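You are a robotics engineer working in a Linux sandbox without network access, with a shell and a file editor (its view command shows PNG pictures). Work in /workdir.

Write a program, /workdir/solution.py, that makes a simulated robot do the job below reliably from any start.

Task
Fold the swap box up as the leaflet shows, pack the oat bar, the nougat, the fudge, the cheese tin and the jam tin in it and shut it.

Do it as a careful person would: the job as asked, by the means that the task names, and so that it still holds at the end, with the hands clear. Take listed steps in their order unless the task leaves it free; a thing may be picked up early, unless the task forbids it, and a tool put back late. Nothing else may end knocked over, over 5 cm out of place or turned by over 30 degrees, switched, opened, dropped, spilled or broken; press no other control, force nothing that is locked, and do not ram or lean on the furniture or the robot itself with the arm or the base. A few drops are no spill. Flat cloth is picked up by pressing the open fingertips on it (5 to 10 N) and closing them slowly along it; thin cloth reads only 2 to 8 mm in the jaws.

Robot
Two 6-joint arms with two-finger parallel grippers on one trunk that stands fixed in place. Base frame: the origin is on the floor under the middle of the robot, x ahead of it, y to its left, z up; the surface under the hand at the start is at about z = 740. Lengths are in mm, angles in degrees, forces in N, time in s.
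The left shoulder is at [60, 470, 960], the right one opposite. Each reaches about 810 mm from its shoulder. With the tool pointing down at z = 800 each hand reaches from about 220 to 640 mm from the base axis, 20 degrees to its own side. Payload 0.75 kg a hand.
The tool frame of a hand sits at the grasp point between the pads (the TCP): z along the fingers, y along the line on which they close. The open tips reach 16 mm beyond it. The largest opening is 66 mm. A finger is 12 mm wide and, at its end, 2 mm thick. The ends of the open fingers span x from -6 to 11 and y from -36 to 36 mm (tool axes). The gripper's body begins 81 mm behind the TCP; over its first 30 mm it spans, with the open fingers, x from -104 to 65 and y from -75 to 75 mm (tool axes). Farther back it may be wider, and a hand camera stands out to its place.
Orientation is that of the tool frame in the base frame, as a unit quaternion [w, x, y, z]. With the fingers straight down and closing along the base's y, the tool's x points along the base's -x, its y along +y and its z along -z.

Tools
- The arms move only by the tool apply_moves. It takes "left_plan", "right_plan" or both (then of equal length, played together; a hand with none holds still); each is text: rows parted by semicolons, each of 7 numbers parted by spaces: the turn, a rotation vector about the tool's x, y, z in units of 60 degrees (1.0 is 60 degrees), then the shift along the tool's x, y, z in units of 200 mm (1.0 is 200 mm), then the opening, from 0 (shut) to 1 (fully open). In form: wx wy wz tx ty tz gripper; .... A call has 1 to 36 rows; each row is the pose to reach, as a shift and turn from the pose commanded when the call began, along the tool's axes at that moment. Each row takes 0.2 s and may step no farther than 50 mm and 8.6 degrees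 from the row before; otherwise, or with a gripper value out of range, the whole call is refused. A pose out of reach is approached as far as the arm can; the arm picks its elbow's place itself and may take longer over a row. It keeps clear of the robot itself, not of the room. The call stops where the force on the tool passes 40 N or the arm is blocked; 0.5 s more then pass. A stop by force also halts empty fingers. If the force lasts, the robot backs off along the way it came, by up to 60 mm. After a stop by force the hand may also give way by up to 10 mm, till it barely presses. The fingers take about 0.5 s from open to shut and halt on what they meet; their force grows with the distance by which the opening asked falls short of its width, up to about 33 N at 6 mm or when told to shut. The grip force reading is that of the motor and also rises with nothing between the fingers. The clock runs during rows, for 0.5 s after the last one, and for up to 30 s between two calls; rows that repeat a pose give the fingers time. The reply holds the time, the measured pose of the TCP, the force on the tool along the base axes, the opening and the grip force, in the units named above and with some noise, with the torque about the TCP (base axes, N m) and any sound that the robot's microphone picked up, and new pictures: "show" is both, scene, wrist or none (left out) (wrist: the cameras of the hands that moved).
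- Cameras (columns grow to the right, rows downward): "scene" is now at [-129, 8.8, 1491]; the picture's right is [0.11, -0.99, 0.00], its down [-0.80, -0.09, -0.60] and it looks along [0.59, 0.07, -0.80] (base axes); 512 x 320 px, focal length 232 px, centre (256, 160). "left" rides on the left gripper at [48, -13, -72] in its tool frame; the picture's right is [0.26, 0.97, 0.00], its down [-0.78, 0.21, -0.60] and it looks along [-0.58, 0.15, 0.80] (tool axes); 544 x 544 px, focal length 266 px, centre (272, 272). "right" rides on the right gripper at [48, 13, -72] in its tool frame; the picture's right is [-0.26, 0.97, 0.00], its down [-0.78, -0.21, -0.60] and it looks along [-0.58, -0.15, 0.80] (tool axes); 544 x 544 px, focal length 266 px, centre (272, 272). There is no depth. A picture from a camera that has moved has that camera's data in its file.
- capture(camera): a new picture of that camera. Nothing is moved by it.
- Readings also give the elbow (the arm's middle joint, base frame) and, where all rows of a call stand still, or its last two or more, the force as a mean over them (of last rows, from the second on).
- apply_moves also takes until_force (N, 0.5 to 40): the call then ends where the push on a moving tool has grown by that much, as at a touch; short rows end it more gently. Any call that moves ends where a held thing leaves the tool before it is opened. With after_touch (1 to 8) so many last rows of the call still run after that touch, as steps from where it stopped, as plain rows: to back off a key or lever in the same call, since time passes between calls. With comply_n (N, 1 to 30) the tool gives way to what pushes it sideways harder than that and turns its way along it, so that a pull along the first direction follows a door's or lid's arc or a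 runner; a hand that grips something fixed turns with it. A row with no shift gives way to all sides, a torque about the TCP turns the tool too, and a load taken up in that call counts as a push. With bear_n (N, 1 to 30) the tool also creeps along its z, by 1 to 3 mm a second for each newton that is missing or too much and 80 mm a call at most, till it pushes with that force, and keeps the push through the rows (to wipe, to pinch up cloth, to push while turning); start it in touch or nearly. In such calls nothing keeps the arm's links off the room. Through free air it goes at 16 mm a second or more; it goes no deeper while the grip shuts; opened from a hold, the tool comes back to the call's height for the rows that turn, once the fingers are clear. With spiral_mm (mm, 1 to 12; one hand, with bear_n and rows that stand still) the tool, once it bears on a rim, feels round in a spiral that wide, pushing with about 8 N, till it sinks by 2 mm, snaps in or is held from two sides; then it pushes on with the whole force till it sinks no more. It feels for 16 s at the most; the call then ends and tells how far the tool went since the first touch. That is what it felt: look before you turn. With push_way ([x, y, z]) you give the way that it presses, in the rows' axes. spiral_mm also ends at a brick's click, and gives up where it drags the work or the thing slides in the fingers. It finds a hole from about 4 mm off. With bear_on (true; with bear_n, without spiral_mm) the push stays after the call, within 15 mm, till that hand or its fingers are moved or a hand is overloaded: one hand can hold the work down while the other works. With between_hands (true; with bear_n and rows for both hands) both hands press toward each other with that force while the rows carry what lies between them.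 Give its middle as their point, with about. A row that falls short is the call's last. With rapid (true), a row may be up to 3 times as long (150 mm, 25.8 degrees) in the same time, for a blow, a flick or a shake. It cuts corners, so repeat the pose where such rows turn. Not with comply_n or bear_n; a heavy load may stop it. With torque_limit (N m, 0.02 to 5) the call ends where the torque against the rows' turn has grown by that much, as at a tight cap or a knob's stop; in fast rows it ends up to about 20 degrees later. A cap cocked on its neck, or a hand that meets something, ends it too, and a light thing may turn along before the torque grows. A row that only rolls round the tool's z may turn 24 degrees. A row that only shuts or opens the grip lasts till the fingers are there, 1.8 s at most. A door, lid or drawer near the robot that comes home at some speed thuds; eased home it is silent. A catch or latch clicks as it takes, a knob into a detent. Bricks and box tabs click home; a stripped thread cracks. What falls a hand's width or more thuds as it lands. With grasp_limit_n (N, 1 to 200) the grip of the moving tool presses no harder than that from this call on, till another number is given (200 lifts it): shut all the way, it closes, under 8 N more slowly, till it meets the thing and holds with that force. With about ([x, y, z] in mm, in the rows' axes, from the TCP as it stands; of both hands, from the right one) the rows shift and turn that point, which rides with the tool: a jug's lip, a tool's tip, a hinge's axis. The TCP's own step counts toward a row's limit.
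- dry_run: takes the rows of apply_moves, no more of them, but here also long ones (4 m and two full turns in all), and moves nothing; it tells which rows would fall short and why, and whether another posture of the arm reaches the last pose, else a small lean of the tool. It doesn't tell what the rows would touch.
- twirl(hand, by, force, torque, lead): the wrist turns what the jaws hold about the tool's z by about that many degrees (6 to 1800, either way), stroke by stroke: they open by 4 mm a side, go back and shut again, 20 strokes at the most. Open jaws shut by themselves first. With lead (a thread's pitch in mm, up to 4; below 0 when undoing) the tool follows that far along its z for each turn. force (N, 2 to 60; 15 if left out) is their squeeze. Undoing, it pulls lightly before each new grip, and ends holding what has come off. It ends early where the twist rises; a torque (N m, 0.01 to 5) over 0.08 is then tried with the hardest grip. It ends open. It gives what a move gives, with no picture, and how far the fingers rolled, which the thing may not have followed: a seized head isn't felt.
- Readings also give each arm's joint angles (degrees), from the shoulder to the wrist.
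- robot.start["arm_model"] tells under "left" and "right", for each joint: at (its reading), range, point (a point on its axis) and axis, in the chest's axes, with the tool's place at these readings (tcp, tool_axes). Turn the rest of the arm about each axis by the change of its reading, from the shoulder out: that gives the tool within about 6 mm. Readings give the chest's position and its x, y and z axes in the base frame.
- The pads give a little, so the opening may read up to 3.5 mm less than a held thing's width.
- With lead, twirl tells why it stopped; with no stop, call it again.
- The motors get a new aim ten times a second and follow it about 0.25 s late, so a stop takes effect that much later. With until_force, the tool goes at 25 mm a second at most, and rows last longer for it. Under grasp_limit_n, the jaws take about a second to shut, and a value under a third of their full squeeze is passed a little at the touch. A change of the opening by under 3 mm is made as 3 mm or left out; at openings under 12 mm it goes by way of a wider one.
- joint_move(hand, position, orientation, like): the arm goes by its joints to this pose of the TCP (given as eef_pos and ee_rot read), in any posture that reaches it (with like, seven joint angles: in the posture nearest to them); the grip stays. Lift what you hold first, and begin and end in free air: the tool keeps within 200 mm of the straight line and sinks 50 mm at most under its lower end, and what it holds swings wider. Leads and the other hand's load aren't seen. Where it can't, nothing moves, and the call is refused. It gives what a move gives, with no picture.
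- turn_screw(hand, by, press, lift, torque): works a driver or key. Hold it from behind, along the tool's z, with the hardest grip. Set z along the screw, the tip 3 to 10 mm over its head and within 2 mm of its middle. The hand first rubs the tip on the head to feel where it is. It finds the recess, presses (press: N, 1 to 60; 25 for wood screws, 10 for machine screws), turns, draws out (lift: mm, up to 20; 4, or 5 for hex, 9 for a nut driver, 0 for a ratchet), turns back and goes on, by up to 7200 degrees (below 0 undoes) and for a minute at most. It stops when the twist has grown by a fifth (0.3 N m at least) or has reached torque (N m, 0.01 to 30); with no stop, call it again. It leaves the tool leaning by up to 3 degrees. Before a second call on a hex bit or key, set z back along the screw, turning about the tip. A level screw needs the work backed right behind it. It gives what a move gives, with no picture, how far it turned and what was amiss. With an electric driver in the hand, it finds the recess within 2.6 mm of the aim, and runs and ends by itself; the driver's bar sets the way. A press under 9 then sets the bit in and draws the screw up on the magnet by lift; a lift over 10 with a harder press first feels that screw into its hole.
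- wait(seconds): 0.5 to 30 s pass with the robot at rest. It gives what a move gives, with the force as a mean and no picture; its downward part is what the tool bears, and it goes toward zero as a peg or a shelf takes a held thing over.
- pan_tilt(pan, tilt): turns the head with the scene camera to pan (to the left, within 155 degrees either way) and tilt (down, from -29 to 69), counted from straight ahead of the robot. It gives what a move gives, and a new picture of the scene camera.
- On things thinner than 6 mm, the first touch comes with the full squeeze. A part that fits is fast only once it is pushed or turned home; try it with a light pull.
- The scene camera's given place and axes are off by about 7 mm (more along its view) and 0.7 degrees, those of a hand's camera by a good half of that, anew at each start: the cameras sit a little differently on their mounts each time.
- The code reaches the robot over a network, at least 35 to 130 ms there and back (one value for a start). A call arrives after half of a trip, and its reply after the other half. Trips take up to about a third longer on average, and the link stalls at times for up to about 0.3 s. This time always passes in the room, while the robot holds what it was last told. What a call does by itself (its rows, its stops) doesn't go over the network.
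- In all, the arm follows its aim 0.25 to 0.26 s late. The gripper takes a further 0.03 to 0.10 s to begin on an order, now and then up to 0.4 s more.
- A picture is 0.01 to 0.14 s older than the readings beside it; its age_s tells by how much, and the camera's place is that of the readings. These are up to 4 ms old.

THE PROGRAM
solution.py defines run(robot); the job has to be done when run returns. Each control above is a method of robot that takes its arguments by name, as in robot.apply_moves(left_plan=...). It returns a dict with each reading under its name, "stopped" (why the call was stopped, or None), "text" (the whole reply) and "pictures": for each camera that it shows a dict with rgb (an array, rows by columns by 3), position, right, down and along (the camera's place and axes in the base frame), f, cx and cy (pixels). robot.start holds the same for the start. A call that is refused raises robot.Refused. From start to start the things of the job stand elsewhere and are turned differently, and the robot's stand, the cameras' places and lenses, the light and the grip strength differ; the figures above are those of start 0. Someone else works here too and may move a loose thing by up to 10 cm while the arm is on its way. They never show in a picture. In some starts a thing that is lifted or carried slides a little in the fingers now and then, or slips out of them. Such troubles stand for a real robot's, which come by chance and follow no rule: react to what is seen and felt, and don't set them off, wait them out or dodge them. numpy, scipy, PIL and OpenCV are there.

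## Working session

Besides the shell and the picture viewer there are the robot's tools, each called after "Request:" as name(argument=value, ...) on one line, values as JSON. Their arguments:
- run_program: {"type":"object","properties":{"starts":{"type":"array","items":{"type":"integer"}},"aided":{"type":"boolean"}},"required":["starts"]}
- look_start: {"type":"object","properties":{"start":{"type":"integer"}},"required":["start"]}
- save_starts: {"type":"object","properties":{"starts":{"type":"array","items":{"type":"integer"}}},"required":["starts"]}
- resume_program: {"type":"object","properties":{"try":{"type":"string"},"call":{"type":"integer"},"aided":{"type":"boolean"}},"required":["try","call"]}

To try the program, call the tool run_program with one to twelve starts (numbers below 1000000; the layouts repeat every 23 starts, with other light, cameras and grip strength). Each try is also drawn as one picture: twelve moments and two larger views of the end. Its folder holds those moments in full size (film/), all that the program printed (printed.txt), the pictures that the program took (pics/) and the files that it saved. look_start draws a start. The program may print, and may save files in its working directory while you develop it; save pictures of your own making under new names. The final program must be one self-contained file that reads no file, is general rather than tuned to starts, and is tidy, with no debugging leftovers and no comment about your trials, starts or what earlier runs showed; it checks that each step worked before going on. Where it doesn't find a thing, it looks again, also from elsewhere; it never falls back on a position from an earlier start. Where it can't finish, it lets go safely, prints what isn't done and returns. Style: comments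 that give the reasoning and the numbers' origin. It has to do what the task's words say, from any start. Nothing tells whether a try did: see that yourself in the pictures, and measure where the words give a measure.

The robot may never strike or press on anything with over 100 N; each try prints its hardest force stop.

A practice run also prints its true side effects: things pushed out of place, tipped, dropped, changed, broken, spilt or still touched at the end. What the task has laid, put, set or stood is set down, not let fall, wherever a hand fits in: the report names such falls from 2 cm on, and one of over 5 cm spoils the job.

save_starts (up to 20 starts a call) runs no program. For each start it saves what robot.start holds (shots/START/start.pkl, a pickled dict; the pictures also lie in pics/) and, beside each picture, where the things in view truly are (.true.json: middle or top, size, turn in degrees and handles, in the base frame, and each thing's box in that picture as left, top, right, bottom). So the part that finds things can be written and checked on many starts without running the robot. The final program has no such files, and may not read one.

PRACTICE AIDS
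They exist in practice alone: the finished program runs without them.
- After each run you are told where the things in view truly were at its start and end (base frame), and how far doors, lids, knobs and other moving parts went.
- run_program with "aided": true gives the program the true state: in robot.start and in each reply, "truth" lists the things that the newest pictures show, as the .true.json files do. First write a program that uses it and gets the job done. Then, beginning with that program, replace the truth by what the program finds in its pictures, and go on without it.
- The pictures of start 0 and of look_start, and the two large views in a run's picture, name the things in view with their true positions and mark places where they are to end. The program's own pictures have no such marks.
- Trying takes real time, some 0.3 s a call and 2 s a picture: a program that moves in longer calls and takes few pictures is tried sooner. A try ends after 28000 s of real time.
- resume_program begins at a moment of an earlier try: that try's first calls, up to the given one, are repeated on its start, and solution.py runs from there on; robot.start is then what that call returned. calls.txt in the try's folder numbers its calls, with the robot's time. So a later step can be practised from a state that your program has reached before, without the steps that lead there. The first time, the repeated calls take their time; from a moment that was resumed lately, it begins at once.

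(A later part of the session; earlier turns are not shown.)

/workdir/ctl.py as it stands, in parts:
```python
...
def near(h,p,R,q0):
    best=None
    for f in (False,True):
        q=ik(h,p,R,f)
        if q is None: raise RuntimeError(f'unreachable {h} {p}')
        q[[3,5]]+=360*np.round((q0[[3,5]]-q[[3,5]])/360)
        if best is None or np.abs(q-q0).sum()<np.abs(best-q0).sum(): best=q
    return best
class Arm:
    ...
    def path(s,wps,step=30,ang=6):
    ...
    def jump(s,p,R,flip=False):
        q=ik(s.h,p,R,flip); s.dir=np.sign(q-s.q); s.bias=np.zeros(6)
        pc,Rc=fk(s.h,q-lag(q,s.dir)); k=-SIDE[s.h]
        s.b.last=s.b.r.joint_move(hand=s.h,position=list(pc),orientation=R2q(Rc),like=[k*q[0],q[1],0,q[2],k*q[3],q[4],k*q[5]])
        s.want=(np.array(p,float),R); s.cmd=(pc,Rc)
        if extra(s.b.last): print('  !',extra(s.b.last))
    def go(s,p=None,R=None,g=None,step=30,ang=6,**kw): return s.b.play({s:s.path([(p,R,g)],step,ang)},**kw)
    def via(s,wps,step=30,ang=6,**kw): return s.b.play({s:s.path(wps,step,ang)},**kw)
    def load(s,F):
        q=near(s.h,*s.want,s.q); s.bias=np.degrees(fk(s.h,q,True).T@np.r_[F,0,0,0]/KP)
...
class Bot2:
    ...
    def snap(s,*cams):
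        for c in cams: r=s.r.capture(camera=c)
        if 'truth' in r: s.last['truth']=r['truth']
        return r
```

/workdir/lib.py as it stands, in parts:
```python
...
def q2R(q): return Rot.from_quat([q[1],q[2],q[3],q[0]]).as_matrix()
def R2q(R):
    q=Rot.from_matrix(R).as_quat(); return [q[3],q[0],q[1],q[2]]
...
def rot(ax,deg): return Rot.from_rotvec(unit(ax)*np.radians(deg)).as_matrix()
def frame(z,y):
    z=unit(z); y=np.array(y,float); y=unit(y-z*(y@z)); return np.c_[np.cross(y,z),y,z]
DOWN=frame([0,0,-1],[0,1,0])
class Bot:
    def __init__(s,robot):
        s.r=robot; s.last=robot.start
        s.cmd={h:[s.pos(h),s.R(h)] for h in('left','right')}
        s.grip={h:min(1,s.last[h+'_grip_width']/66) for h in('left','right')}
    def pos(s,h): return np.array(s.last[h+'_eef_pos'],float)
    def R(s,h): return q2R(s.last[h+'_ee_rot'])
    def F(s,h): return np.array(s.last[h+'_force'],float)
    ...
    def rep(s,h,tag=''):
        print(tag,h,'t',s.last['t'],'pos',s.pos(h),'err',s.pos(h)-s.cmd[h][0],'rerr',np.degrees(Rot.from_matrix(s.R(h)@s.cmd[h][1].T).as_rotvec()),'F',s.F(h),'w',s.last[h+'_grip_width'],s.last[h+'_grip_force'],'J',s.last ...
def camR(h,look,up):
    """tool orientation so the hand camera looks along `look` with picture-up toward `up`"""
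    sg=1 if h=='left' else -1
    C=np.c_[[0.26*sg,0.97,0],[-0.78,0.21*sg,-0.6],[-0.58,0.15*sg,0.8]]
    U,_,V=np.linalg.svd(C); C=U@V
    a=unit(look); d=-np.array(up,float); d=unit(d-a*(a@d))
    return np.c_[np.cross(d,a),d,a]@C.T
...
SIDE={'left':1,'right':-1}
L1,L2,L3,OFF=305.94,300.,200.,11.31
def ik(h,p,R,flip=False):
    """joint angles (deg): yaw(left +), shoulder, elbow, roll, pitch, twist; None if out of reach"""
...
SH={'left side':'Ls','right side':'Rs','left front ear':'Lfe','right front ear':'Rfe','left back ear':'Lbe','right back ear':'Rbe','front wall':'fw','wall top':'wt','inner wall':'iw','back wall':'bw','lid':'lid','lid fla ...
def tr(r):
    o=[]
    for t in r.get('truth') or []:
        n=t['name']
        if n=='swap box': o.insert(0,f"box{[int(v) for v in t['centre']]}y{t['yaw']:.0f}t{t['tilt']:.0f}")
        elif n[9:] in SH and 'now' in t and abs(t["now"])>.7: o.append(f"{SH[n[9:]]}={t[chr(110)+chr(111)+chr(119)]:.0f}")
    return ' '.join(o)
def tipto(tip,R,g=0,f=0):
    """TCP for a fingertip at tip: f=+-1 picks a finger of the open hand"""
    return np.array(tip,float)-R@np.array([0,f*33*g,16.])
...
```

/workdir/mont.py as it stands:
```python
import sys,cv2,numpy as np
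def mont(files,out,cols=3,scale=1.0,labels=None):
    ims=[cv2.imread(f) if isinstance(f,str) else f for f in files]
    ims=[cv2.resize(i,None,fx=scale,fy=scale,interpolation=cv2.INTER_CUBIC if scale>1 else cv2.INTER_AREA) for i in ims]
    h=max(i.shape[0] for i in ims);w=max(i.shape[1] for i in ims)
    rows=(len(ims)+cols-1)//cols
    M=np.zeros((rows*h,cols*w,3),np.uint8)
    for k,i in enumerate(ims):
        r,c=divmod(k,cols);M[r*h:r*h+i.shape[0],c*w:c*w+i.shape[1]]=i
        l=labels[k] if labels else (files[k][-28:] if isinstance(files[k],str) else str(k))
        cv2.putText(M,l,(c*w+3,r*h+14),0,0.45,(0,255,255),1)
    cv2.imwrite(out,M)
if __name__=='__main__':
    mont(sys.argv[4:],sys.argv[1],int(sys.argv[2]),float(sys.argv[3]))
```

Request:
run_program(starts=[0], aided=true)

```text
start 0: the program crashed; ended at 0 s after 1 calls; force stops 0; side effects: none; picture: runs/019_start0/film.png
truly, at the start (base frame, mm): swap box middle [438.0, 59.0, 741.0], turned 7.0 degrees; oat bar middle [308.0, -228.0, 749.0], turned -107.0 degrees; swap box inside top [438.0, 61.0, 743.0], turned 7.0 degrees; nougat middle [391.0, -214.0, 749.0], turned -106.0 degrees; fudge middle [455.0, -247.0, 748.0], turned -93.0 degrees; cheese tin middle [252.0, -349.0, 749.0], turned -81.0 degrees; jam tin middle [475.0, -328.0, 749.0], turned -88.0 degrees; swap box left side middle [313.0, 44.0, 741.0], turned to 0.0 degrees (shut 90.0, open 0.0); swap box left front ear middle [327.0, -73.0, 741.0], turned to -0.0 degrees (shut 90.0, open 0.0); swap box front wall middle [452.0, -56.0, 741.0], turned to -0.0 degrees (shut 90.0, open 0.0); swap box wall top middle [455.0, -84.0, 741.0], turned to -0.0 degrees (shut 90.0, open 0.0); swap box left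 back ear middle [299.0, 159.0, 741.0], turned to 0.0 degrees (shut 90.0, open 0.0); swap box inner wall middle [459.0, -111.0, 741.0], turned to 0.0 degrees (shut 90.0, open 0.0); swap box back wall middle [424.0, 175.0, 741.0], turned to -0.0 degrees (shut 90.0, open 0.0); swap box right side middle [563.0, 74.0, 741.0], turned to 0.0 degrees (shut 90.0, open 0.0); swap box right front ear middle [577.0, -42.0, 741.0], turned to -0.0 degrees (shut 90.0, open 0.0)
truly, at the end (base frame, mm): swap box middle [438.0, 59.0, 741.0], turned 7.0 degrees; oat bar middle [308.0, -228.0, 749.0], turned -107.0 degrees; swap box inside top [438.0, 61.0, 743.0], turned 7.0 degrees; nougat middle [391.0, -214.0, 749.0], turned -106.0 degrees; fudge middle [455.0, -247.0, 748.0], turned -93.0 degrees; cheese tin middle [252.0, -349.0, 749.0], turned -81.0 degrees; jam tin middle [475.0, -328.0, 749.0], turned -88.0 degrees; swap box left side middle [313.0, 44.0, 741.0], turned to 0.0 degrees (shut 90.0, open 0.0); swap box left front ear middle [327.0, -73.0, 741.0], turned to -0.0 degrees (shut 90.0, open 0.0); swap box front wall middle [452.0, -56.0, 741.0], turned to -0.0 degrees (shut 90.0, open 0.0); swap box wall top middle [455.0, -84.0, 741.0], turned to -0.0 degrees (shut 90.0, open 0.0); swap box left back ear middle [299.0, 159.0, 741.0], turned to 0.0 degrees (shut 90.0, open 0.0); swap box inner wall middle [459.0, -111.0, 741.0], turned to 0.0 degrees (shut 90.0, open 0.0); swap box back wall middle [424.0, 175.0, 741.0], turned to -0.0 degrees (shut 90.0, open 0.0); swap box right side middle [563.0, 74.0, 741.0], turned to 0.0 degrees (shut 90.0, open 0.0); swap box right front ear middle [577.0, -42.0, 741.0], turned to -0.0 degrees (shut 90.0, open 0.0)
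truly, parts that move: swap box left side turns from 90 (shut) to 0 (open) degrees: 0 at the start, 0 to 0 on the way, 0 at the end; swap box left front ear turns from 90 (shut) to 0 (open) degrees: -0 at the start, -0 to -0 on the way, -0 at the end; swap box front wall turns from 90 (shut) to 0 (open) degrees: -0 at the start, -0 to -0 on the way, -0 at the end; swap box wall top turns from 90 (shut) to 0 (open) degrees: -0 at the start, -0 to -0 on the way, -0 at the end; swap box left back ear turns from 90 (shut) to 0 (open) degrees: 0 at the start, 0 to 0 on the way, 0 at the end; swap box inner wall turns from 90 (shut) to 0 (open) degrees: 0 at the start, 0 to 0 on the way, 0 at the end; swap box back wall turns from 90 (shut) to 0 (open) degrees: -0 at the start, -0 to -0 on the way, -0 at the end; swap box right side turns from 90 (shut) to 0 (open) degrees: 0 at the start, 0 to 0 on the way, 0 at the end
Traceback (most recent call last):
  File "solution.py", line 5, in run
    Rr.jump([400,-130,950],camR('right',[0,1,-.1],[0,0,1]))
    ~~~~~~~^^^^^^^^^^^^^^^^^^^^^^^^^^^^^^^^^^^^^^^^^^^^^^^^
  File "/workdir/ctl.py", line 49, in jump
    s.b.last=s.b.r.joint_move(hand=s.h,position=list(pc),orientation=R2q(Rc),like=[k*q[0],q[1],0,q[2],k*q[3],q[4],k*q[5]])
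             ~~~~~~~~~~~~~~~~^^^^^^^^^^^^^^^^^^^^^^^^^^^^^^^^^^^^^^^^^^^^^^^^^^^^^^^^^^^^^^^^^^^^^^^^^^^^^^^^^^^^^^^^^^^^^
  File "/workdir/ctl.py", line 66, in g
    r=f(**kw); s.n+=k not in('capture','dry_run'); return r
Refused: it found no way there; nothing moved
```

```bash
cd /workdir; python3 - <<'E'
s=open('solution.py').read()
s=s.replace("""    Rr.jump([400,-130,950],camR('right',[0,1,-.1],[0,0,1]))
    L.jump([400,130,900],DOWN); b.snap('right')
    L.jump([400,130,900],frame""","""    L.jump([400,200,900],DOWN)
    try: Rr.jump([400,-130,950],camR('right',[0,1,-.3],[0,0,-1]))
    except Exception as e: print(e)
    b.snap('right')
    L.jump([400,200,900],frame""")
open('solution.py','w').write(s)
from lib import *
for up in (1,-1): print(ik('right',[400,-130,950],camR('right',[0,1,-.3],[0,0,up])))
E
```

```text
[ 24.1  40.2 113.4 119.9  97.9   9.2]
[ 33.   14.3 100.3  40.   50.8 -93.8]
```

Request:
run_program(starts=[0], aided=true)

```text
start 0: the program ran to its end; ended at 72 s after 35 calls; force stops 1, the hardest at 40 N; side effects: none; picture: runs/020_start0/film.png
truly, at the start (base frame, mm): swap box middle [438.0, 59.0, 741.0], turned 7.0 degrees; oat bar middle [308.0, -228.0, 749.0], turned -107.0 degrees; swap box inside top [438.0, 61.0, 743.0], turned 7.0 degrees; nougat middle [391.0, -214.0, 749.0], turned -106.0 degrees; fudge middle [455.0, -247.0, 748.0], turned -93.0 degrees; cheese tin middle [252.0, -349.0, 749.0], turned -81.0 degrees; jam tin middle [475.0, -328.0, 749.0], turned -88.0 degrees; swap box left side middle [313.0, 44.0, 741.0], turned to 0.0 degrees (shut 90.0, open 0.0); swap box left front ear middle [327.0, -73.0, 741.0], turned to -0.0 degrees (shut 90.0, open 0.0); swap box front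 wall middle [452.0, -56.0, 741.0], turned to -0.0 degrees (shut 90.0, open 0.0); swap box wall top middle [455.0, -84.0, 741.0], turned to -0.0 degrees (shut 90.0, open 0.0); swap box left back ear middle [299.0, 159.0, 741.0], turned to 0.0 degrees (shut 90.0, open 0.0); swap box inner wall middle [459.0, -111.0, 741.0], turned to 0.0 degrees (shut 90.0, open 0.0); swap box back wall middle [424.0, 175.0, 741.0], turned to -0.0 degrees (shut 90.0, open 0.0); swap box right side middle [563.0, 74.0, 741.0], turned to 0.0 degrees (shut 90.0, open 0.0); swap box right front ear middle [577.0, -42.0, 741.0], turned to -0.0 degrees (shut 90.0, open 0.0)
truly, at the end (base frame, mm): swap box middle [451.0, 97.0, 741.0], turned 8.0 degrees; oat bar middle [308.0, -228.0, 749.0], turned -107.0 degrees; swap box inside top [451.0, 99.0, 743.0], turned 8.0 degrees; nougat middle [391.0, -214.0, 749.0], turned -106.0 degrees; fudge middle [455.0, -247.0, 748.0], turned -93.0 degrees; cheese tin middle [252.0, -349.0, 749.0], turned -81.0 degrees; jam tin middle [475.0, -328.0, 749.0], turned -88.0 degrees; swap box front wall middle [467.0, -18.0, 742.0], turned to 0.2 degrees (shut 90.0, open 0.0); swap box left side middle [326.0, 80.0, 743.0], turned to 2.9 degrees (shut 90.0, open 0.0); swap box wall top middle [471.0, -46.0, 742.0], turned to -0.0 degrees (shut 90.0, open 0.0); swap box inner wall middle [474.0, -73.0, 742.0], turned to -0.0 degrees (shut 90.0, open 0.0); swap box left front ear middle [342.0, -36.0, 743.0], turned to 0.3 degrees (shut 90.0, open 0.0); swap box left back ear middle [311.0, 195.0, 743.0], turned to 0.4 degrees (shut 90.0, open 0.0); swap box right front ear middle [592.0, -3.0, 742.0], turned to 0.0 degrees (shut 90.0, open 0.0); swap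 box back wall middle [436.0, 212.0, 741.0], turned to -0.0 degrees (shut 90.0, open 0.0); swap box right side middle [576.0, 114.0, 742.0], turned to 0.0 degrees (shut 90.0, open 0.0)
truly, parts that move: swap box left side turns from 90 (shut) to 0 (open) degrees: 0 at the start, 0 to 3.4 on the way, 2.9 at the end; swap box left front ear turns from 90 (shut) to 0 (open) degrees: -0 at the start, -0 to 0.3 on the way, 0.3 at the end; swap box front wall turns from 90 (shut) to 0 (open) degrees: -0 at the start, -0 to 0.6 on the way, 0.2 at the end; swap box wall top turns from 90 (shut) to 0 (open) degrees: -0 at the start, -0 to -0 on the way, -0 at the end; swap box left back ear turns from 90 (shut) to 0 (open) degrees: 0 at the start, 0 to 0.4 on the way, 0.4 at the end; swap box inner wall turns from 90 (shut) to 0 (open) degrees: 0 at the start, 0 to 0 on the way, -0 at the end; swap box back wall turns from 90 (shut) to 0 (open) degrees: -0 at the start, -0 to 0.1 on the way, -0 at the end; swap box right side turns from 90 (shut) to 0 (open) degrees: 0 at the start, 0 to 0 on the way, 0 at the end
hold r #10 tip[445.7   2.7 747.3] e[0.3 3.1 4.2] F[-1.6 -2.3 16.1] w0.0 box[439, 61, 741]y7t0
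press 13 A [-91.2   4.2] B [-156.7    1.8] [-6.1  5.7 21.2] 65.5 box[440, 61, 741]y7t0
shut 14 A [-92.1   4.1] B [-147.2    1.9] [-2.3  4.6 23.3] 55.1 box[439, 61, 741]y7t0
roll 15 A [-98.5   5.1] B [-131.    17.9] [ 1.4  2.2 12.7] 34.9 box[439, 62, 741]y7t0 Ls=3
roll 16 A [-119.8    9.3] B [-119.8    9.3] [-7.9  6.2  3.3] 0.0 box[438, 62, 741]y8t0 Ls=3
open 17 A [-102.6    5.7] B [-146.7   51.7] [-10.3   6.5  18.1] 63.7 box[438, 62, 741]y8t0 Ls=2
  ! 18 stopped in row 3 (left hand): the force on the tool passed its limit at 40 N (the readings are from after the stop) (hand on the other arm); the commanded pose is now the measured one
out 18 A [-97.4   6.2] B [-150.9   43.2] [-6.6  6.3  1.8] 65.9 box[441, 89, 741]y8t0 Ls=3
outside 19 A [-95.3  11.6] B [-161.2   10.8] [ 0.8 -1.5  2.4] 65.9 box[451, 97, 741]y8t0 Ls=3
up 20 A [-55.1  39. ] B [-121.    38.2] [-0.4 -0.6 -5.9] 65.9 box[451, 97, 741]y8t0 Ls=3
fold 21 A [-39.4  46.6] B [-105.2   45.8] [-7.8  6.4  2.3] 65.9 box[451, 97, 741]y8t0 Ls=3
  back 22 A [-75.2  38.1] B [-141.1   37.3] [ 6.6 -9.6 -4. ] 65.9 box[451, 97, 741]y8t0 Ls=3
fold 23 A [-27.9  43. ] B [-93.6  42.6] [-11.5   7.5   2.8] 65.9 box[451, 97, 741]y8t0 Ls=3
  back 24 A [-77.4  37.1] B [-143.3   36.3] [ 6.  -8.7 -4.3] 65.9 box[451, 97, 741]y8t0 Ls=3
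fold 25 A [-21.6  37.6] B [-87.1  37. ] [-11.1   5.7   6.1] 65.9 box[451, 97, 741]y8t0 Ls=3
  back 26 A [-74.9  38. ] B [-140.8   37. ] [ 5.5 -9.3 -4.1] 65.9 box[451, 97, 741]y8t0 Ls=3
fold 27 A [-15.5  23.4] B [-80.9  22.8] [-12.7   6.7   4.7] 65.9 box[451, 97, 741]y8t0 Ls=3
  back 28 A [-74.6  36.1] B [-140.4   35.3] [ 6.2 -8.8 -4.2] 65.9 box[451, 97, 741]y8t0 Ls=3
wait 28 A [-74.6  38.7] B [-140.4   37.8] [ 3.  -3.8 -2.1] 65.9 box[451, 97, 741]y8t0 Ls=3
```

```bash
cd /workdir; ls runs/020_start0/pics; python3 mont.py /tmp/m.png 3 0.9 runs/020_start0/pics/00[1-9]*_right.png runs/020_start0/film/0[4-6]*.png
```

```text
000_left.json
000_left.png
000_right.json
000_right.png
000_scene.json
000_scene.png
003_right.json
003_right.png
006_right.json
006_right.png
008_right.json
008_right.png
040_left.json
040_left.png
041_scene.json
041_scene.png
044_left.json
044_left.png
```

View /tmp/m.png

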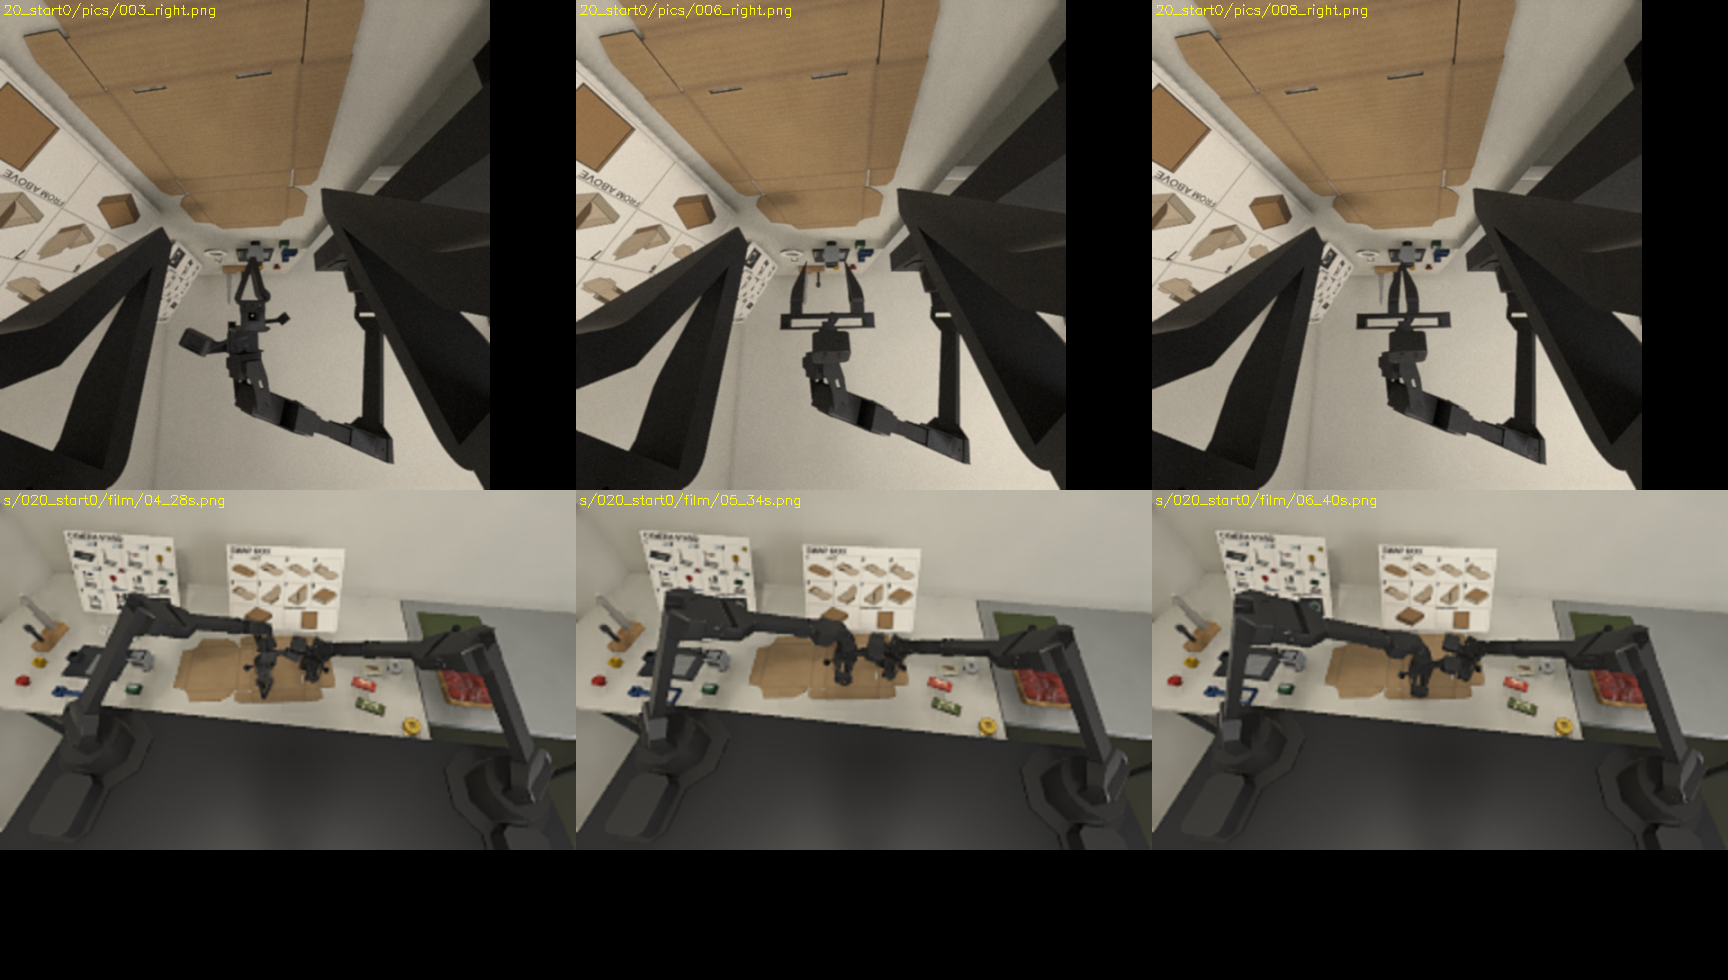

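```bash
cd /workdir
cat > geo.py <<'E'
from lib import *
def spheres(h,p,R,g):
    w=33*g; S=[]
    for s in(-1,1):
        for z,r in((11,5),(-3,9),(-22,15),(-45,20),(-68,18)): S.append((0,s*(w+r*.45),z,r))
    S+=[(0,y,-93,16) for y in range(-60,61,20)]
    S+=[(0,0,-125,36),(0,0,-150,36),(-83,0,-122,29),(-52,0,-135,22),(52,-13*SIDE[h],-80,15),(30,-13*SIDE[h],-85,10),(0,0,-185,35),(0,0,-215,35)]
    S=np.array(S,float); P=p+S[:,:3]@R.T; r=S[:,3]
    q=ik(h,p,R)
    if q is not None:
        a=np.radians(q[1]+OFF); E=np.array([60,470*SIDE[h],960.])+rot([0,0,1],q[0])@np.array([np.sin(a),0,np.cos(a)])*L1
        Wp=p-R[:,2]*200; P=np.r_[P,[Wp+(E-Wp)*k/6 for k in range(1,7)]]; r=np.r_[r,[28]*6]
    return P,r
def gap(a,b):
    (P,r),(Q,s)=a,b
    return (np.linalg.norm(P[:,None]-Q[None],axis=2)-r[:,None]-s[None]).min()
E
cat > fake.py <<'E'
"""offline stand-in: follows commands exactly, warns on reach / joint limits / hand clearance"""
import sys,os,json,copy; sys.path.insert(0,'/workdir')
from geo import *
class Fake:
    class Refused(Exception): pass
    fake=True
    def __init__(s,start=0):
        s.start=pickle.load(open(f'/workdir/shots/{start}/start.pkl','rb'))
        s.start['truth']=json.load(open(f'/workdir/shots/{start}/pics/000_scene.true.json'))['things']
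        s.st={h:[np.array(s.start[h+'_eef_pos']),q2R(s.start[h+'_ee_rot']),1.] for h in SIDE}; s.n=0; s.t=0; s.q={h:ik(h,*s.st[h][:2]) for h in SIDE}
    def chk(s,w):
        from ctl import near
        for h in SIDE:
            p,R,g=s.st[h]
            if ik(h,p,R) is None: w['reach '+h]=p; continue
            q=s.q[h]=near(h,p,R,s.q[h])
            if q[1]>68 or q[2]<11 or abs(q[3])>175 or q[4]>122 or q[4]<-100 or abs(q[5])>172: w['joint '+h]=q
            P,r=spheres(h,p,R,g); z=(P[10:,2]-r[10:]).min()-740
            if z<10: w['table '+h]=min(z,w.get('table '+h,99))
            d=np.hypot(np.maximum(P[:,0]-175,0),np.maximum(P[:,2]-833,0))-r
            if d.min()<8: w['deck '+h]=min(d.min(),w.get('deck '+h,99))
        d=gap(*[spheres(h,*s.st[h]) for h in SIDE])
        if d<15: w['hands']=min(d,w.get('hands',99))
    def rep(s,w):
        s.n+=1
        if w: print('  WARN call',s.n,{k:np.round(v,0) for k,v in w.items()})
        r=dict(s.start); r.update(stopped=None,text='',t=s.t)
        for h in SIDE:
            p,R,g=s.st[h]; q=s.q[h]; k=-SIDE[h]
            r.update({h+'_eef_pos':p,h+'_ee_rot':R2q(R),h+'_grip_width':66*g,h+'_joint angles':[k*q[0],q[1],0,q[2],k*q[3],q[4],k*q[5]]})
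        return r
    def apply_moves(s,left_plan=None,right_plan=None,**kw):
        pl={h:np.array([[float(v) for v in r.split()] for r in t.split(';')]) for h,t in(('left',left_plan),('right',right_plan)) if t}
        s0=copy.deepcopy(s.st); w={}
        for i in range(len(next(iter(pl.values())))):
            for h,rows in pl.items():
                p,R,g=s0[h]; r=rows[i]; s.st[h]=[p+R@r[3:6]*200,R@Rot.from_rotvec(np.radians(r[:3]*60)).as_matrix(),r[6]]
            s.chk(w); s.t+=.2
        s.t+=.5
        return s.rep(w)
    def joint_move(s,hand,position,orientation,like=None):
        k=-SIDE[hand]; s.st[hand][:2]=np.array(position),q2R(orientation); s.q[hand]=np.array([k*like[0],like[1],like[3],k*like[4],like[5],k*like[6]]); w={}; s.chk(w); s.t+=2
        return s.rep(w)
    def capture(s,camera): return dict(s.start)
    def wait(s,seconds): return s.rep({})
    def pan_tilt(s,**kw): return s.rep({})
if __name__=='__main__':
    import runpy,builtins
    os.makedirs('/tmp/fk',exist_ok=True); os.chdir('/tmp/fk')
    pr=print
    if 'v' not in sys.argv: builtins.print=lambda *a,**k: pr(*a,**k) if a and 'WARN' in str(a[0]) else None
    f=Fake(int(sys.argv[1]) if len(sys.argv)>1 else 0); runpy.run_path('/workdir/solution.py')['run'](f); pr('calls',f.n,'t',f.t)
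E
python3 fake.py 0
```

```text
  WARN call 15 {'hands': np.float64(-8.0)}
  WARN call 16 {'hands': np.float64(-17.0)}
  WARN call 17 {'hands': np.float64(-14.0)}
  WARN call 18 {'hands': np.float64(-30.0)}
  WARN call 19 {'hands': np.float64(10.0)}
  WARN call 20 {'hands': np.float64(14.0)}
  WARN call 21 {'hands': np.float64(-5.0)}
  WARN call 22 {'hands': np.float64(-5.0)}
  WARN call 23 {'hands': np.float64(-16.0)}
  WARN call 24 {'hands': np.float64(-16.0)}
  WARN call 25 {'hands': np.float64(-23.0)}
  WARN call 26 {'hands': np.float64(-23.0)}
  WARN call 27 {'hands': np.float64(-28.0)}
  WARN call 28 {'hands': np.float64(-28.0)}
calls 29 t 44.90000000000009
```

```bash
cd /workdir; cat > solution.py <<'E'
import sys,os; sys.path.insert(0,'/workdir')
from ctl import *
def run(robot):
    b=Bot2(robot); L,Rr=b.L,b.Rt
    B=rot([0,0,1],7); O=np.array([438,59,740.])
    W=lambda u,v,z:O+B@np.array([u,v,z])
    D=lambda u,v,z:B@np.array([u,v,z],float)
    H=L
    R0=frame(D(0,0,-1),D(-1,0,0))
    RR=lambda a:rot(D(0,1,0),a)@R0      # a>0: outer finger up
    A=lambda u,z,a,w=66:tipto(W(u,60,z),RR(a),w/66,-1)
    Bf=lambda u,z,w=66:tipto(W(u,60,z),R0,w/66,1)
    def rep(t): print(t,b.n,'A',(B.T@(H.p+H.R@[0,-H.w/2,16]-O))[[0,2]],'B',(B.T@(H.p+H.R@[0,H.w/2,16]-O))[[0,2]],H.F,H.w,tr(b.last))
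    H.jump(A(-90,100,-4),RR(-4))
    RH=frame([.25,.7,-1],[-.3,1,0])
    Rr.jump(tipto(W(20,-65,100),RH),RH); Rr.go(tipto(W(20,-65,15),RH),g=0); Rr.go(tipto(W(20,-65,3),RH),step=8); Rr.load([0,0,-14]); Rr.go(); Rr.rep('hold')
    H.go(A(-90,20,-2),RR(-2)); H.go(A(-90,3,-2),step=8); H.load([0,0,-10]); H.go(); rep('press')
    H.go(g=0); rep('shut')
    w=46; uA=-103
    H.go(A(uA,1,22,w),RR(22),ang=4,grasp_limit_n=20); rep('roll')
    H.go(A(uA,1,45,w),RR(45),ang=4,grasp_limit_n=12); rep('roll')
    H.bias*=0;H.go(g=1,grasp_limit_n=200); rep('open')
    H.go(A(-90,40,30),RR(30)); rep('out')
    H.via([(Bf(-165,50),R0,1),(Bf(-165,6),R0,1)]); rep('outside')
    def arc(th,r=38): t=np.radians(th); return Bf(-101.5-r*np.cos(t)-1.5*np.sin(t),1.5+r*np.sin(t)-1.5*np.cos(t))
    H.via([(Bf(-148,8),R0,1),(Bf(-138,22),R0,1),(Bf(-125,32),R0,1)],step=8); rep('up')
    for th0,th in ((70,90),(90,120),(100,140),(100,160)):
        H.via([(arc(t),R0,1) for t in range(th0,th+1,10)],step=8); rep('fold')
        H.via([(arc(t),R0,1) for t in range(th,49,-15)]+[(Bf(-145,30),R0,1)],step=15); rep('  back')
    b.snap('left','scene'); b.last=robot.wait(seconds=20); b.snap('left'); rep('wait')
E
python3 fake.py 0
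```

```text
calls 24 t 37.50000000000001
```

Request:
run_program(starts=[0], aided=true)

```text
start 0: the program ran to its end; ended at 60 s after 27 calls; force stops 1, the hardest at 40 N; side effects: swap box is still touched; picture: runs/021_start0/film.png
truly, at the start (base frame, mm): swap box middle [438.0, 59.0, 741.0], turned 7.0 degrees; oat bar middle [308.0, -228.0, 749.0], turned -107.0 degrees; swap box inside top [438.0, 61.0, 743.0], turned 7.0 degrees; nougat middle [391.0, -214.0, 749.0], turned -106.0 degrees; fudge middle [455.0, -247.0, 748.0], turned -93.0 degrees; cheese tin middle [252.0, -349.0, 749.0], turned -81.0 degrees; jam tin middle [475.0, -328.0, 749.0], turned -88.0 degrees; swap box left side middle [313.0, 44.0, 741.0], turned to 0.0 degrees (shut 90.0, open 0.0); swap box left front ear middle [327.0, -73.0, 741.0], turned to -0.0 degrees (shut 90.0, open 0.0); swap box front wall middle [452.0, -56.0, 741.0], turned to -0.0 degrees (shut 90.0, open 0.0); swap box wall top middle [455.0, -84.0, 741.0], turned to -0.0 degrees (shut 90.0, open 0.0); swap box left back ear middle [299.0, 159.0, 741.0], turned to 0.0 degrees (shut 90.0, open 0.0); swap box inner wall middle [459.0, -111.0, 741.0], turned to 0.0 degrees (shut 90.0, open 0.0); swap box back wall middle [424.0, 175.0, 741.0], turned to -0.0 degrees (shut 90.0, open 0.0); swap box right side middle [563.0, 74.0, 741.0], turned to 0.0 degrees (shut 90.0, open 0.0); swap box right front ear middle [577.0, -42.0, 741.0], turned to -0.0 degrees (shut 90.0, open 0.0)
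truly, at the end (base frame, mm): swap box middle [457.0, 55.0, 741.0], turned 6.0 degrees; oat bar middle [308.0, -228.0, 749.0], turned -107.0 degrees; swap box inside top [457.0, 56.0, 743.0], turned 6.0 degrees; nougat middle [391.0, -214.0, 749.0], turned -106.0 degrees; fudge middle [455.0, -247.0, 748.0], turned -93.0 degrees; cheese tin middle [252.0, -349.0, 749.0], turned -81.0 degrees; jam tin middle [475.0, -328.0, 749.0], turned -88.0 degrees; swap box front wall middle [469.0, -61.0, 742.0], turned to 0.4 degrees (shut 90.0, open 0.0); swap box left back ear middle [320.0, 157.0, 742.0], turned to 1.2 degrees (shut 90.0, open 0.0); swap box left side middle [332.0, 42.0, 742.0], turned to 0.0 degrees (shut 90.0, open 0.0); swap box wall top middle [472.0, -89.0, 742.0], turned to -0.0 degrees (shut 90.0, open 0.0); swap box inner wall middle [475.0, -116.0, 742.0], turned to -0.0 degrees (shut 90.0, open 0.0); swap box right front ear middle [594.0, -49.0, 742.0], turned to 0.4 degrees (shut 90.0, open 0.0); swap box right side middle [583.0, 68.0, 742.0], turned to 0.2 degrees (shut 90.0, open 0.0); swap box left front ear middle [344.0, -75.0, 742.0], turned to 0.7 degrees (shut 90.0, open 0.0); swap box back wall middle [445.0, 170.0, 741.0], turned to 0.0 degrees (shut 90.0, open 0.0)
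truly, parts that move: swap box left side turns from 90 (shut) to 0 (open) degrees: 0 at the start, 0 to 0 on the way, 0 at the end; swap box left front ear turns from 90 (shut) to 0 (open) degrees: -0 at the start, -0 to 0.7 on the way, 0.7 at the end; swap box front wall turns from 90 (shut) to 0 (open) degrees: -0 at the start, -0 to 0.4 on the way, 0.4 at the end; swap box wall top turns from 90 (shut) to 0 (open) degrees: -0 at the start, -0 to -0 on the way, -0 at the end; swap box left back ear turns from 90 (shut) to 0 (open) degrees: 0 at the start, 0 to 1.4 on the way, 1.2 at the end; swap box inner wall turns from 90 (shut) to 0 (open) degrees: 0 at the start, 0 to 0 on the way, -0 at the end; swap box back wall turns from 90 (shut) to 0 (open) degrees: -0 at the start, -0 to 0.2 on the way, 0 at the end; swap box right side turns from 90 (shut) to 0 (open) degrees: 0 at the start, 0 to 0.3 on the way, 0.2 at the end
hold r #5 tip[467.6   0.5 745.7] e[1.7 3.5 2.6] F[-7.3 -7.6 17.8] w0.0 box[440, 61, 741]y7t0
press 8 A [-90.9   4. ] B [-156.8    1.8] [-0.5 -0.8 14. ] 65.9 box[440, 61, 741]y7t0
  ! 9 stopped in row 1 (left hand): the force on the tool passed its limit at 40 N (the readings are from after the stop); the commanded pose is now the measured one
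shut 9 A [-118.1    5. ] B [-138.6    4.4] [-0.4  1.4  2.9] 20.5 box[446, 60, 741]y6t0 Lbe=1
roll 10 A [-123.7   11. ] B [-123.7   11. ] [-6.3  5.6  2.4] 0.0 box[447, 60, 741]y6t0 Lbe=1
roll 11 A [-119.2   18.3] B [-119.2   18.3] [-8.6  6.5  2.9] 0.0 box[447, 60, 741]y6t0 Lbe=1
open 12 A [-97.    5.5] B [-142.8   51.8] [-8.9  6.8  7.6] 65.2 box[456, 55, 741]y6t0 Lbe=1
out 13 A [-85.8  48.4] B [-143.2   80.9] [ 8.9 -8.  -3.4] 65.9 box[457, 55, 741]y6t0 Lbe=1
outside 14 A [-96.1  13.9] B [-162.    13.3] [ 0.5 -1.5  3.4] 65.9 box[457, 55, 741]y6t0 Lbe=1
up 15 A [-56.3  39.3] B [-122.2   38.9] [ 0.2  0.8 -5.6] 65.9 box[457, 55, 741]y6t0 Lbe=1
fold 16 A [-35.1  47.1] B [-101.    46.7] [-5.1  7.5  1.7] 65.9 box[457, 55, 741]y6t0 Lbe=1
  back 17 A [-76.6  37.6] B [-142.5   37. ] [ 5.7 -8.1 -4.9] 65.9 box[457, 55, 741]y6t0 Lbe=1
fold 18 A [-14.7  42.7] B [-80.6  42.1] [-6.5  8.1  1.4] 65.9 box[457, 55, 741]y6t0 Lbe=1
  back 19 A [-76.3  37.2] B [-142.2   36.2] [ 6.1 -8.5 -3.9] 65.9 box[457, 55, 741]y6t0 Lbe=1
fold 20 A [-5.4 34. ] B [-71.3  33.4] [-6.5  6.9  1.9] 65.9 box[457, 55, 741]y6t0 Lbe=1
  back 21 A [-77.4  37.3] B [-143.3   36.7] [ 6.7 -8.6 -4. ] 65.9 box[457, 55, 741]y6t0 Lbe=1
fold 22 A [ 2.8 23.7] B [-63.1  23.3] [-5.3  6.4  2.4] 65.9 box[457, 55, 741]y6t0 Lbe=1
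  back 23 A [-76.  38.] B [-141.9   37.2] [ 5.4 -8.5 -4.5] 65.9 box[457, 55, 741]y6t0 Lbe=1
wait 23 A [-76.1  40. ] B [-142.   39.] [ 3.  -3.3 -2.7] 65.9 box[457, 55, 741]y6t0 Lbe=1
```

```bash
cd /workdir; cat >> lib.py <<'E'
def boxpose(r):
    """origin and yaw matrix from the truth (dev only)"""
    T={t['name']:t for t in r['truth']}; t=T['swap box']
    c=np.array(t['centre'][:2]); yaw=t['yaw']
    P={'left side':(-101.5,0),'right side':(101.5,0),'front wall':(0,-91.5),'back wall':(0,91.5)}
    A=[(0,0)];Bq=[c]
    for k,v in P.items():
        if 'swap box '+k in T: A.append(v); Bq.append(T['swap box '+k]['pivot'][:2])
    if len(A)>2:
        A=np.array(A,float);Bq=np.array(Bq,float); a=A-A.mean(0); q=Bq-Bq.mean(0)
        y2=np.degrees(np.arctan2((a[:,0]*q[:,1]-a[:,1]*q[:,0]).sum(),(a*q).sum())); yaw=np.clip(y2,yaw-.5,yaw+.5)
        c=Bq.mean(0)-rot([0,0,1],yaw)[:2,:2]@A.mean(0)
    return np.r_[c,740.],rot([0,0,1],yaw)
def hinge(r,k):
    for t in r.get('truth') or []:
        if SH.get(t['name'][9:])==k: return t['now']
    return np.nan
E
cat > solution.py <<'E'
import sys,os; sys.path.insert(0,'/workdir')
from ctl import *
def run(robot):
    b=Bot2(robot); L,Rr=b.L,b.Rt
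    H=L; first=True
    for tilt in (-4,-2,0):
      for press in (6,14,22):
        for lim in (12,20,28):
            O,B=boxpose(b.last)
            W=lambda u,v,z:O+B@np.array([u,v,z])
            D=lambda u,v,z:B@np.array([u,v,z],float)
            R0=frame(D(0,0,-1),D(1,0,0))
            RR=lambda a:rot(D(0,1,0),a)@R0      # a>0: outer finger up
            A=lambda u,z,a,w=66:tipto(W(u,40,z),RR(a),w/66,1)
            def st(): a=B.T@(H.p+H.R@[0,H.w/2,16]-O); c=B.T@(H.p+H.R@[0,-H.w/2,16]-O); return f"A{a[0]:.0f},{a[2]:.1f} B{c[0]:.0f},{c[2]:.1f} F{H.F[2]:.0f} w{H.w:.0f}"
            if first: H.jump(A(-90,100,-4),RR(-4)); first=False
            H.go(A(-91,20,tilt),RR(tilt),g=1); H.go(A(-91,max(3,-66*np.sin(np.radians(tilt))),tilt),step=8); H.load([0,0,-press]); H.go(); s0=st()
            H.go(g=0,grasp_limit_n=lim); s1=st(); w=H.w; uA=(B.T@(H.p+H.R@[0,H.w/2,16]-O))[0]
            s2=''
            if w>40:
                H.go(A(uA,2,14,w),RR(14),ang=4); s2=f"w{H.w:.0f} Ls{hinge(b.last,'Ls'):.0f}"
                H.go(A(uA,2,0,w),RR(0),ang=6)
            H.bias*=0; H.via([(None,None,1),(None,None,1),(None,None,1),(A(-91,25,0),RR(0),1)],grasp_limit_n=200)
            print(tilt,press,lim,'|',s0[-17:-4],'|',s1,'|',s2)
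E
python3 fake.py 0
```

```text
calls 136 t 122.10000000000053
```

Request:
run_program(starts=[0], aided=true)

```text
start 0: the program ran to its end; ended at 302 s after 168 calls; force stops 0; side effects: none; picture: runs/022_start0/film.png
truly, at the start (base frame, mm): swap box middle [438.0, 59.0, 741.0], turned 7.0 degrees; oat bar middle [308.0, -228.0, 749.0], turned -107.0 degrees; swap box inside top [438.0, 61.0, 743.0], turned 7.0 degrees; nougat middle [391.0, -214.0, 749.0], turned -106.0 degrees; fudge middle [455.0, -247.0, 748.0], turned -93.0 degrees; cheese tin middle [252.0, -349.0, 749.0], turned -81.0 degrees; jam tin middle [475.0, -328.0, 749.0], turned -88.0 degrees; swap box left side middle [313.0, 44.0, 741.0], turned to 0.0 degrees (shut 90.0, open 0.0); swap box left front ear middle [327.0, -73.0, 741.0], turned to -0.0 degrees (shut 90.0, open 0.0); swap box front wall middle [452.0, -56.0, 741.0], turned to -0.0 degrees (shut 90.0, open 0.0); swap box wall top middle [455.0, -84.0, 741.0], turned to -0.0 degrees (shut 90.0, open 0.0); swap box left back ear middle [299.0, 159.0, 741.0], turned to 0.0 degrees (shut 90.0, open 0.0); swap box inner wall middle [459.0, -111.0, 741.0], turned to 0.0 degrees (shut 90.0, open 0.0); swap box back wall middle [424.0, 175.0, 741.0], turned to -0.0 degrees (shut 90.0, open 0.0); swap box right side middle [563.0, 74.0, 741.0], turned to 0.0 degrees (shut 90.0, open 0.0); swap box right front ear middle [577.0, -42.0, 741.0], turned to -0.0 degrees (shut 90.0, open 0.0)
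truly, at the end (base frame, mm): swap box middle [507.0, 21.0, 741.0], turned 7.0 degrees; oat bar middle [308.0, -228.0, 749.0], turned -107.0 degrees; swap box inside top [507.0, 23.0, 743.0], turned 7.0 degrees; nougat middle [391.0, -214.0, 749.0], turned -106.0 degrees; fudge middle [455.0, -247.0, 748.0], turned -93.0 degrees; cheese tin middle [252.0, -349.0, 749.0], turned -81.0 degrees; jam tin middle [475.0, -328.0, 749.0], turned -88.0 degrees; swap box left side middle [383.0, 6.0, 747.0], turned to 11.8 degrees (shut 90.0, open 0.0); swap box left back ear middle [369.0, 121.0, 747.0], turned to 0.4 degrees (shut 90.0, open 0.0); swap box back wall middle [493.0, 137.0, 742.0], turned to 0.1 degrees (shut 90.0, open 0.0); swap box left front ear middle [397.0, -111.0, 746.0], turned to -0.1 degrees (shut 90.0, open 0.0); swap box left lid wing middle [364.0, 236.0, 742.0], turned to 0.2 degrees (shut 90.0, open 0.0); swap box front wall middle [522.0, -94.0, 742.0], turned to 0.6 degrees (shut 90.0, open 0.0); swap box wall top middle [525.0, -122.0, 742.0], turned to -0.1 degrees (shut 90.0, open 0.0); swap box lid middle [479.0, 247.0, 742.0], turned to -0.1 degrees (shut 90.0, open 0.0); swap box inner wall middle [529.0, -149.0, 742.0], turned to -0.2 degrees (shut 90.0, open 0.0)
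truly, parts that move: swap box left side turns from 90 (shut) to 0 (open) degrees: 0 at the start, 0 to 28.7 on the way, 11.8 at the end; swap box left front ear turns from 90 (shut) to 0 (open) degrees: -0 at the start, -0.1 to 0.6 on the way, -0.1 at the end; swap box front wall turns from 90 (shut) to 0 (open) degrees: -0 at the start, -0 to 0.8 on the way, 0.6 at the end; swap box wall top turns from 90 (shut) to 0 (open) degrees: -0 at the start, -0.1 to -0 on the way, -0.1 at the end; swap box left back ear turns from 90 (shut) to 0 (open) degrees: 0 at the start, 0 to 0.9 on the way, 0.4 at the end; swap box inner wall turns from 90 (shut) to 0 (open) degrees: 0 at the start, -0.2 to 0 on the way, -0.2 at the end; swap box back wall turns from 90 (shut) to 0 (open) degrees: -0 at the start, -0 to 0.3 on the way, 0.1 at the end; swap box right side turns from 90 (shut) to 0 (open) degrees: 0 at the start, 0 to 0 on the way, 0 at the end
-4 6 12 | B-156,1.7 F17 | A-114,4.4 B-151,1.9 F16 w37 | 
-4 6 20 | B-156,1.9 F20 | A-113,4.4 B-149,2.0 F17 w36 | 
-4 6 28 | B-156,1.8 F18 | A-114,4.1 B-146,1.8 F17 w32 | 
-4 14 12 | B-158,1.8 F19 | A-116,4.5 B-151,2.0 F19 w35 | 
-4 14 20 | B-159,1.7 F21 | A-115,4.3 B-152,1.8 F20 w37 | 
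-4 14 28 | B-159,1.8 F22 | A-116,4.5 B-151,2.0 F20 w35 | 
-4 22 12 | B-157,1.8 F26 | A-116,4.1 B-155,1.6 F27 w39 | 
-4 22 20 | B-156,2.1 F22 | A-115,4.2 B-154,1.8 F28 w39 | 
-4 22 28 | B-158,1.8 F28 | A-117,4.5 B-154,2.0 F28 w37 | 
-2 6 12 | B-159,1.9 F12 | A-97,4.4 B-151,2.2 F13 w54 | w40 Ls0
-2 6 20 | B-158,2.0 F14 | A-101,4.5 B-147,2.5 F14 w46 | w40 Ls16
-2 6 28 | B-156,2.1 F16 | A-105,4.8 B-145,3.1 F16 w40 | 
-2 14 12 | B-155,2.1 F18 | A-92,4.4 B-151,2.0 F16 w59 | w58 Ls20
-2 14 20 | B-157,1.9 F20 | A-96,4.4 B-149,2.2 F19 w54 | w46 Ls20
-2 14 28 | B-158,1.9 F18 | A-105,5.1 B-147,3.3 F19 w42 | w41 Ls24
-2 22 12 | B-156,2.0 F18 | A-96,4.7 B-153,2.2 F17 w57 | w55 Ls28
-2 22 20 | B-156,1.6 F24 | A-93,4.4 B-149,1.9 F24 w56 | w46 Ls28
-2 22 28 | B-157,2.1 F18 | A-103,4.4 B-149,2.5 F18 w45 | w45 Ls29
0 6 12 | B-156,3.9 F12 | A-98,4.5 B-149,4.0 F11 w51 | w46 Ls25
0 6 20 | B-159,4.2 F13 | A-101,4.6 B-146,4.2 F14 w46 | w46 Ls26
0 6 28 | B-157,4.1 F12 | A-107,6.8 B-144,6.4 F14 w37 | 
0 14 12 | B-154,4.1 F17 | A-89,4.4 B-149,3.8 F15 w60 | w58 Ls26
0 14 20 | B-156,3.8 F17 | A-100,4.4 B-146,4.0 F18 w46 | w46 Ls25
0 14 28 | B-154,3.8 F16 | A-99,4.3 B-145,3.8 F16 w46 | w46 Ls26
0 22 12 | B-158,4.0 F22 | A-93,4.2 B-148,3.4 F22 w55 | w54 Ls29
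0 22 20 | B-157,3.9 F24 | A-96,4.1 B-148,3.5 F22 w53 | w46 Ls27
0 22 28 | B-157,3.8 F21 | A-101,4.4 B-147,3.8 F22 w46 | w46 Ls27
```

```bash
cd /workdir
cat > solution.py <<'E'
import sys,os; sys.path.insert(0,'/workdir')
from ctl import *
def run(robot):
    b=Bot2(robot); L,Rr=b.L,b.Rt
    O,B=boxpose(b.last)
    W=lambda u,v,z:O+B@np.array([u,v,z])
    D=lambda u,v,z:B@np.array([u,v,z],float)
    H=L
    R0=frame(D(0,0,-1),D(-1,0,0))
    RR=lambda a:rot(D(0,1,0),a)@R0      # a>0: outer finger up
    A=lambda u,z,a,w=66:tipto(W(u,60,z),RR(a),w/66,-1)
    Bf=lambda u,z,w=66:tipto(W(u,60,z),R0,w/66,1)
    def rep(t): print(t,b.n,'A',(B.T@(H.p+H.R@[0,-H.w/2,16]-O))[[0,2]],'B',(B.T@(H.p+H.R@[0,H.w/2,16]-O))[[0,2]],H.F,H.w,tr(b.last))
    H.jump(A(-90,100,-4),RR(-4))
    RH=frame([.25,.7,-1],[-.3,1,0])
    Rr.jump(tipto(W(20,-65,100),RH),RH); Rr.go(tipto(W(20,-65,15),RH),g=0); Rr.go(tipto(W(20,-65,3),RH),step=8); Rr.load([0,0,-14]); Rr.go(); Rr.rep('hold')
    O,B=boxpose(b.last)
    H.go(A(-90,20,-1.3),RR(-1.3)); H.go(A(-90,3,-1.3),step=8); H.load([0,0,-20]); H.go(); rep('press')
    H.go(g=0,grasp_limit_n=15); rep('shut')
    w=H.w; uA=(B.T@(H.p+H.R@[0,-H.w/2,16]-O))[0]
    H.via([(A(uA,2,a,w-a/15),RR(a),0) for a in range(4,45,4)]); rep('roll')
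    H.bias*=0; w=H.w; H.via([(A(uA,4,44,w),None,w/66),(A(uA,4,44,66),None,1),(None,None,1)],grasp_limit_n=200); rep('open')
    H.go(A(-85,30,30),RR(30)); rep('out')
    if not hinge(b.last,'Ls')>10: return
    H.via([(Bf(-165,50),R0,1),(Bf(-165,4),R0,1)]); rep('outside')
    def arc(th,r=38): t=np.radians(th); return Bf(-101.5-r*np.cos(t)-1.5*np.sin(t),1.5+r*np.sin(t)-1.5*np.cos(t))
    H.via([(Bf(-146,8),R0,1),(Bf(-136,22),R0,1),(Bf(-123,32),R0,1)],step=8); rep('up')
    for th0,th in ((70,90),(90,120),(100,140),(100,160)):
        H.via([(arc(t),R0,1) for t in range(th0,th+1,10)],step=8); rep('fold')
        H.via([(arc(t),R0,1) for t in range(th,49,-15)]+[(Bf(-145,30),R0,1)],step=15); rep('  back')
    b.snap('left','scene'); b.last=robot.wait(seconds=20); b.snap('left'); rep('wait')
E
python3 fake.py 0
```

```text
calls 12 t 15.399999999999986
```

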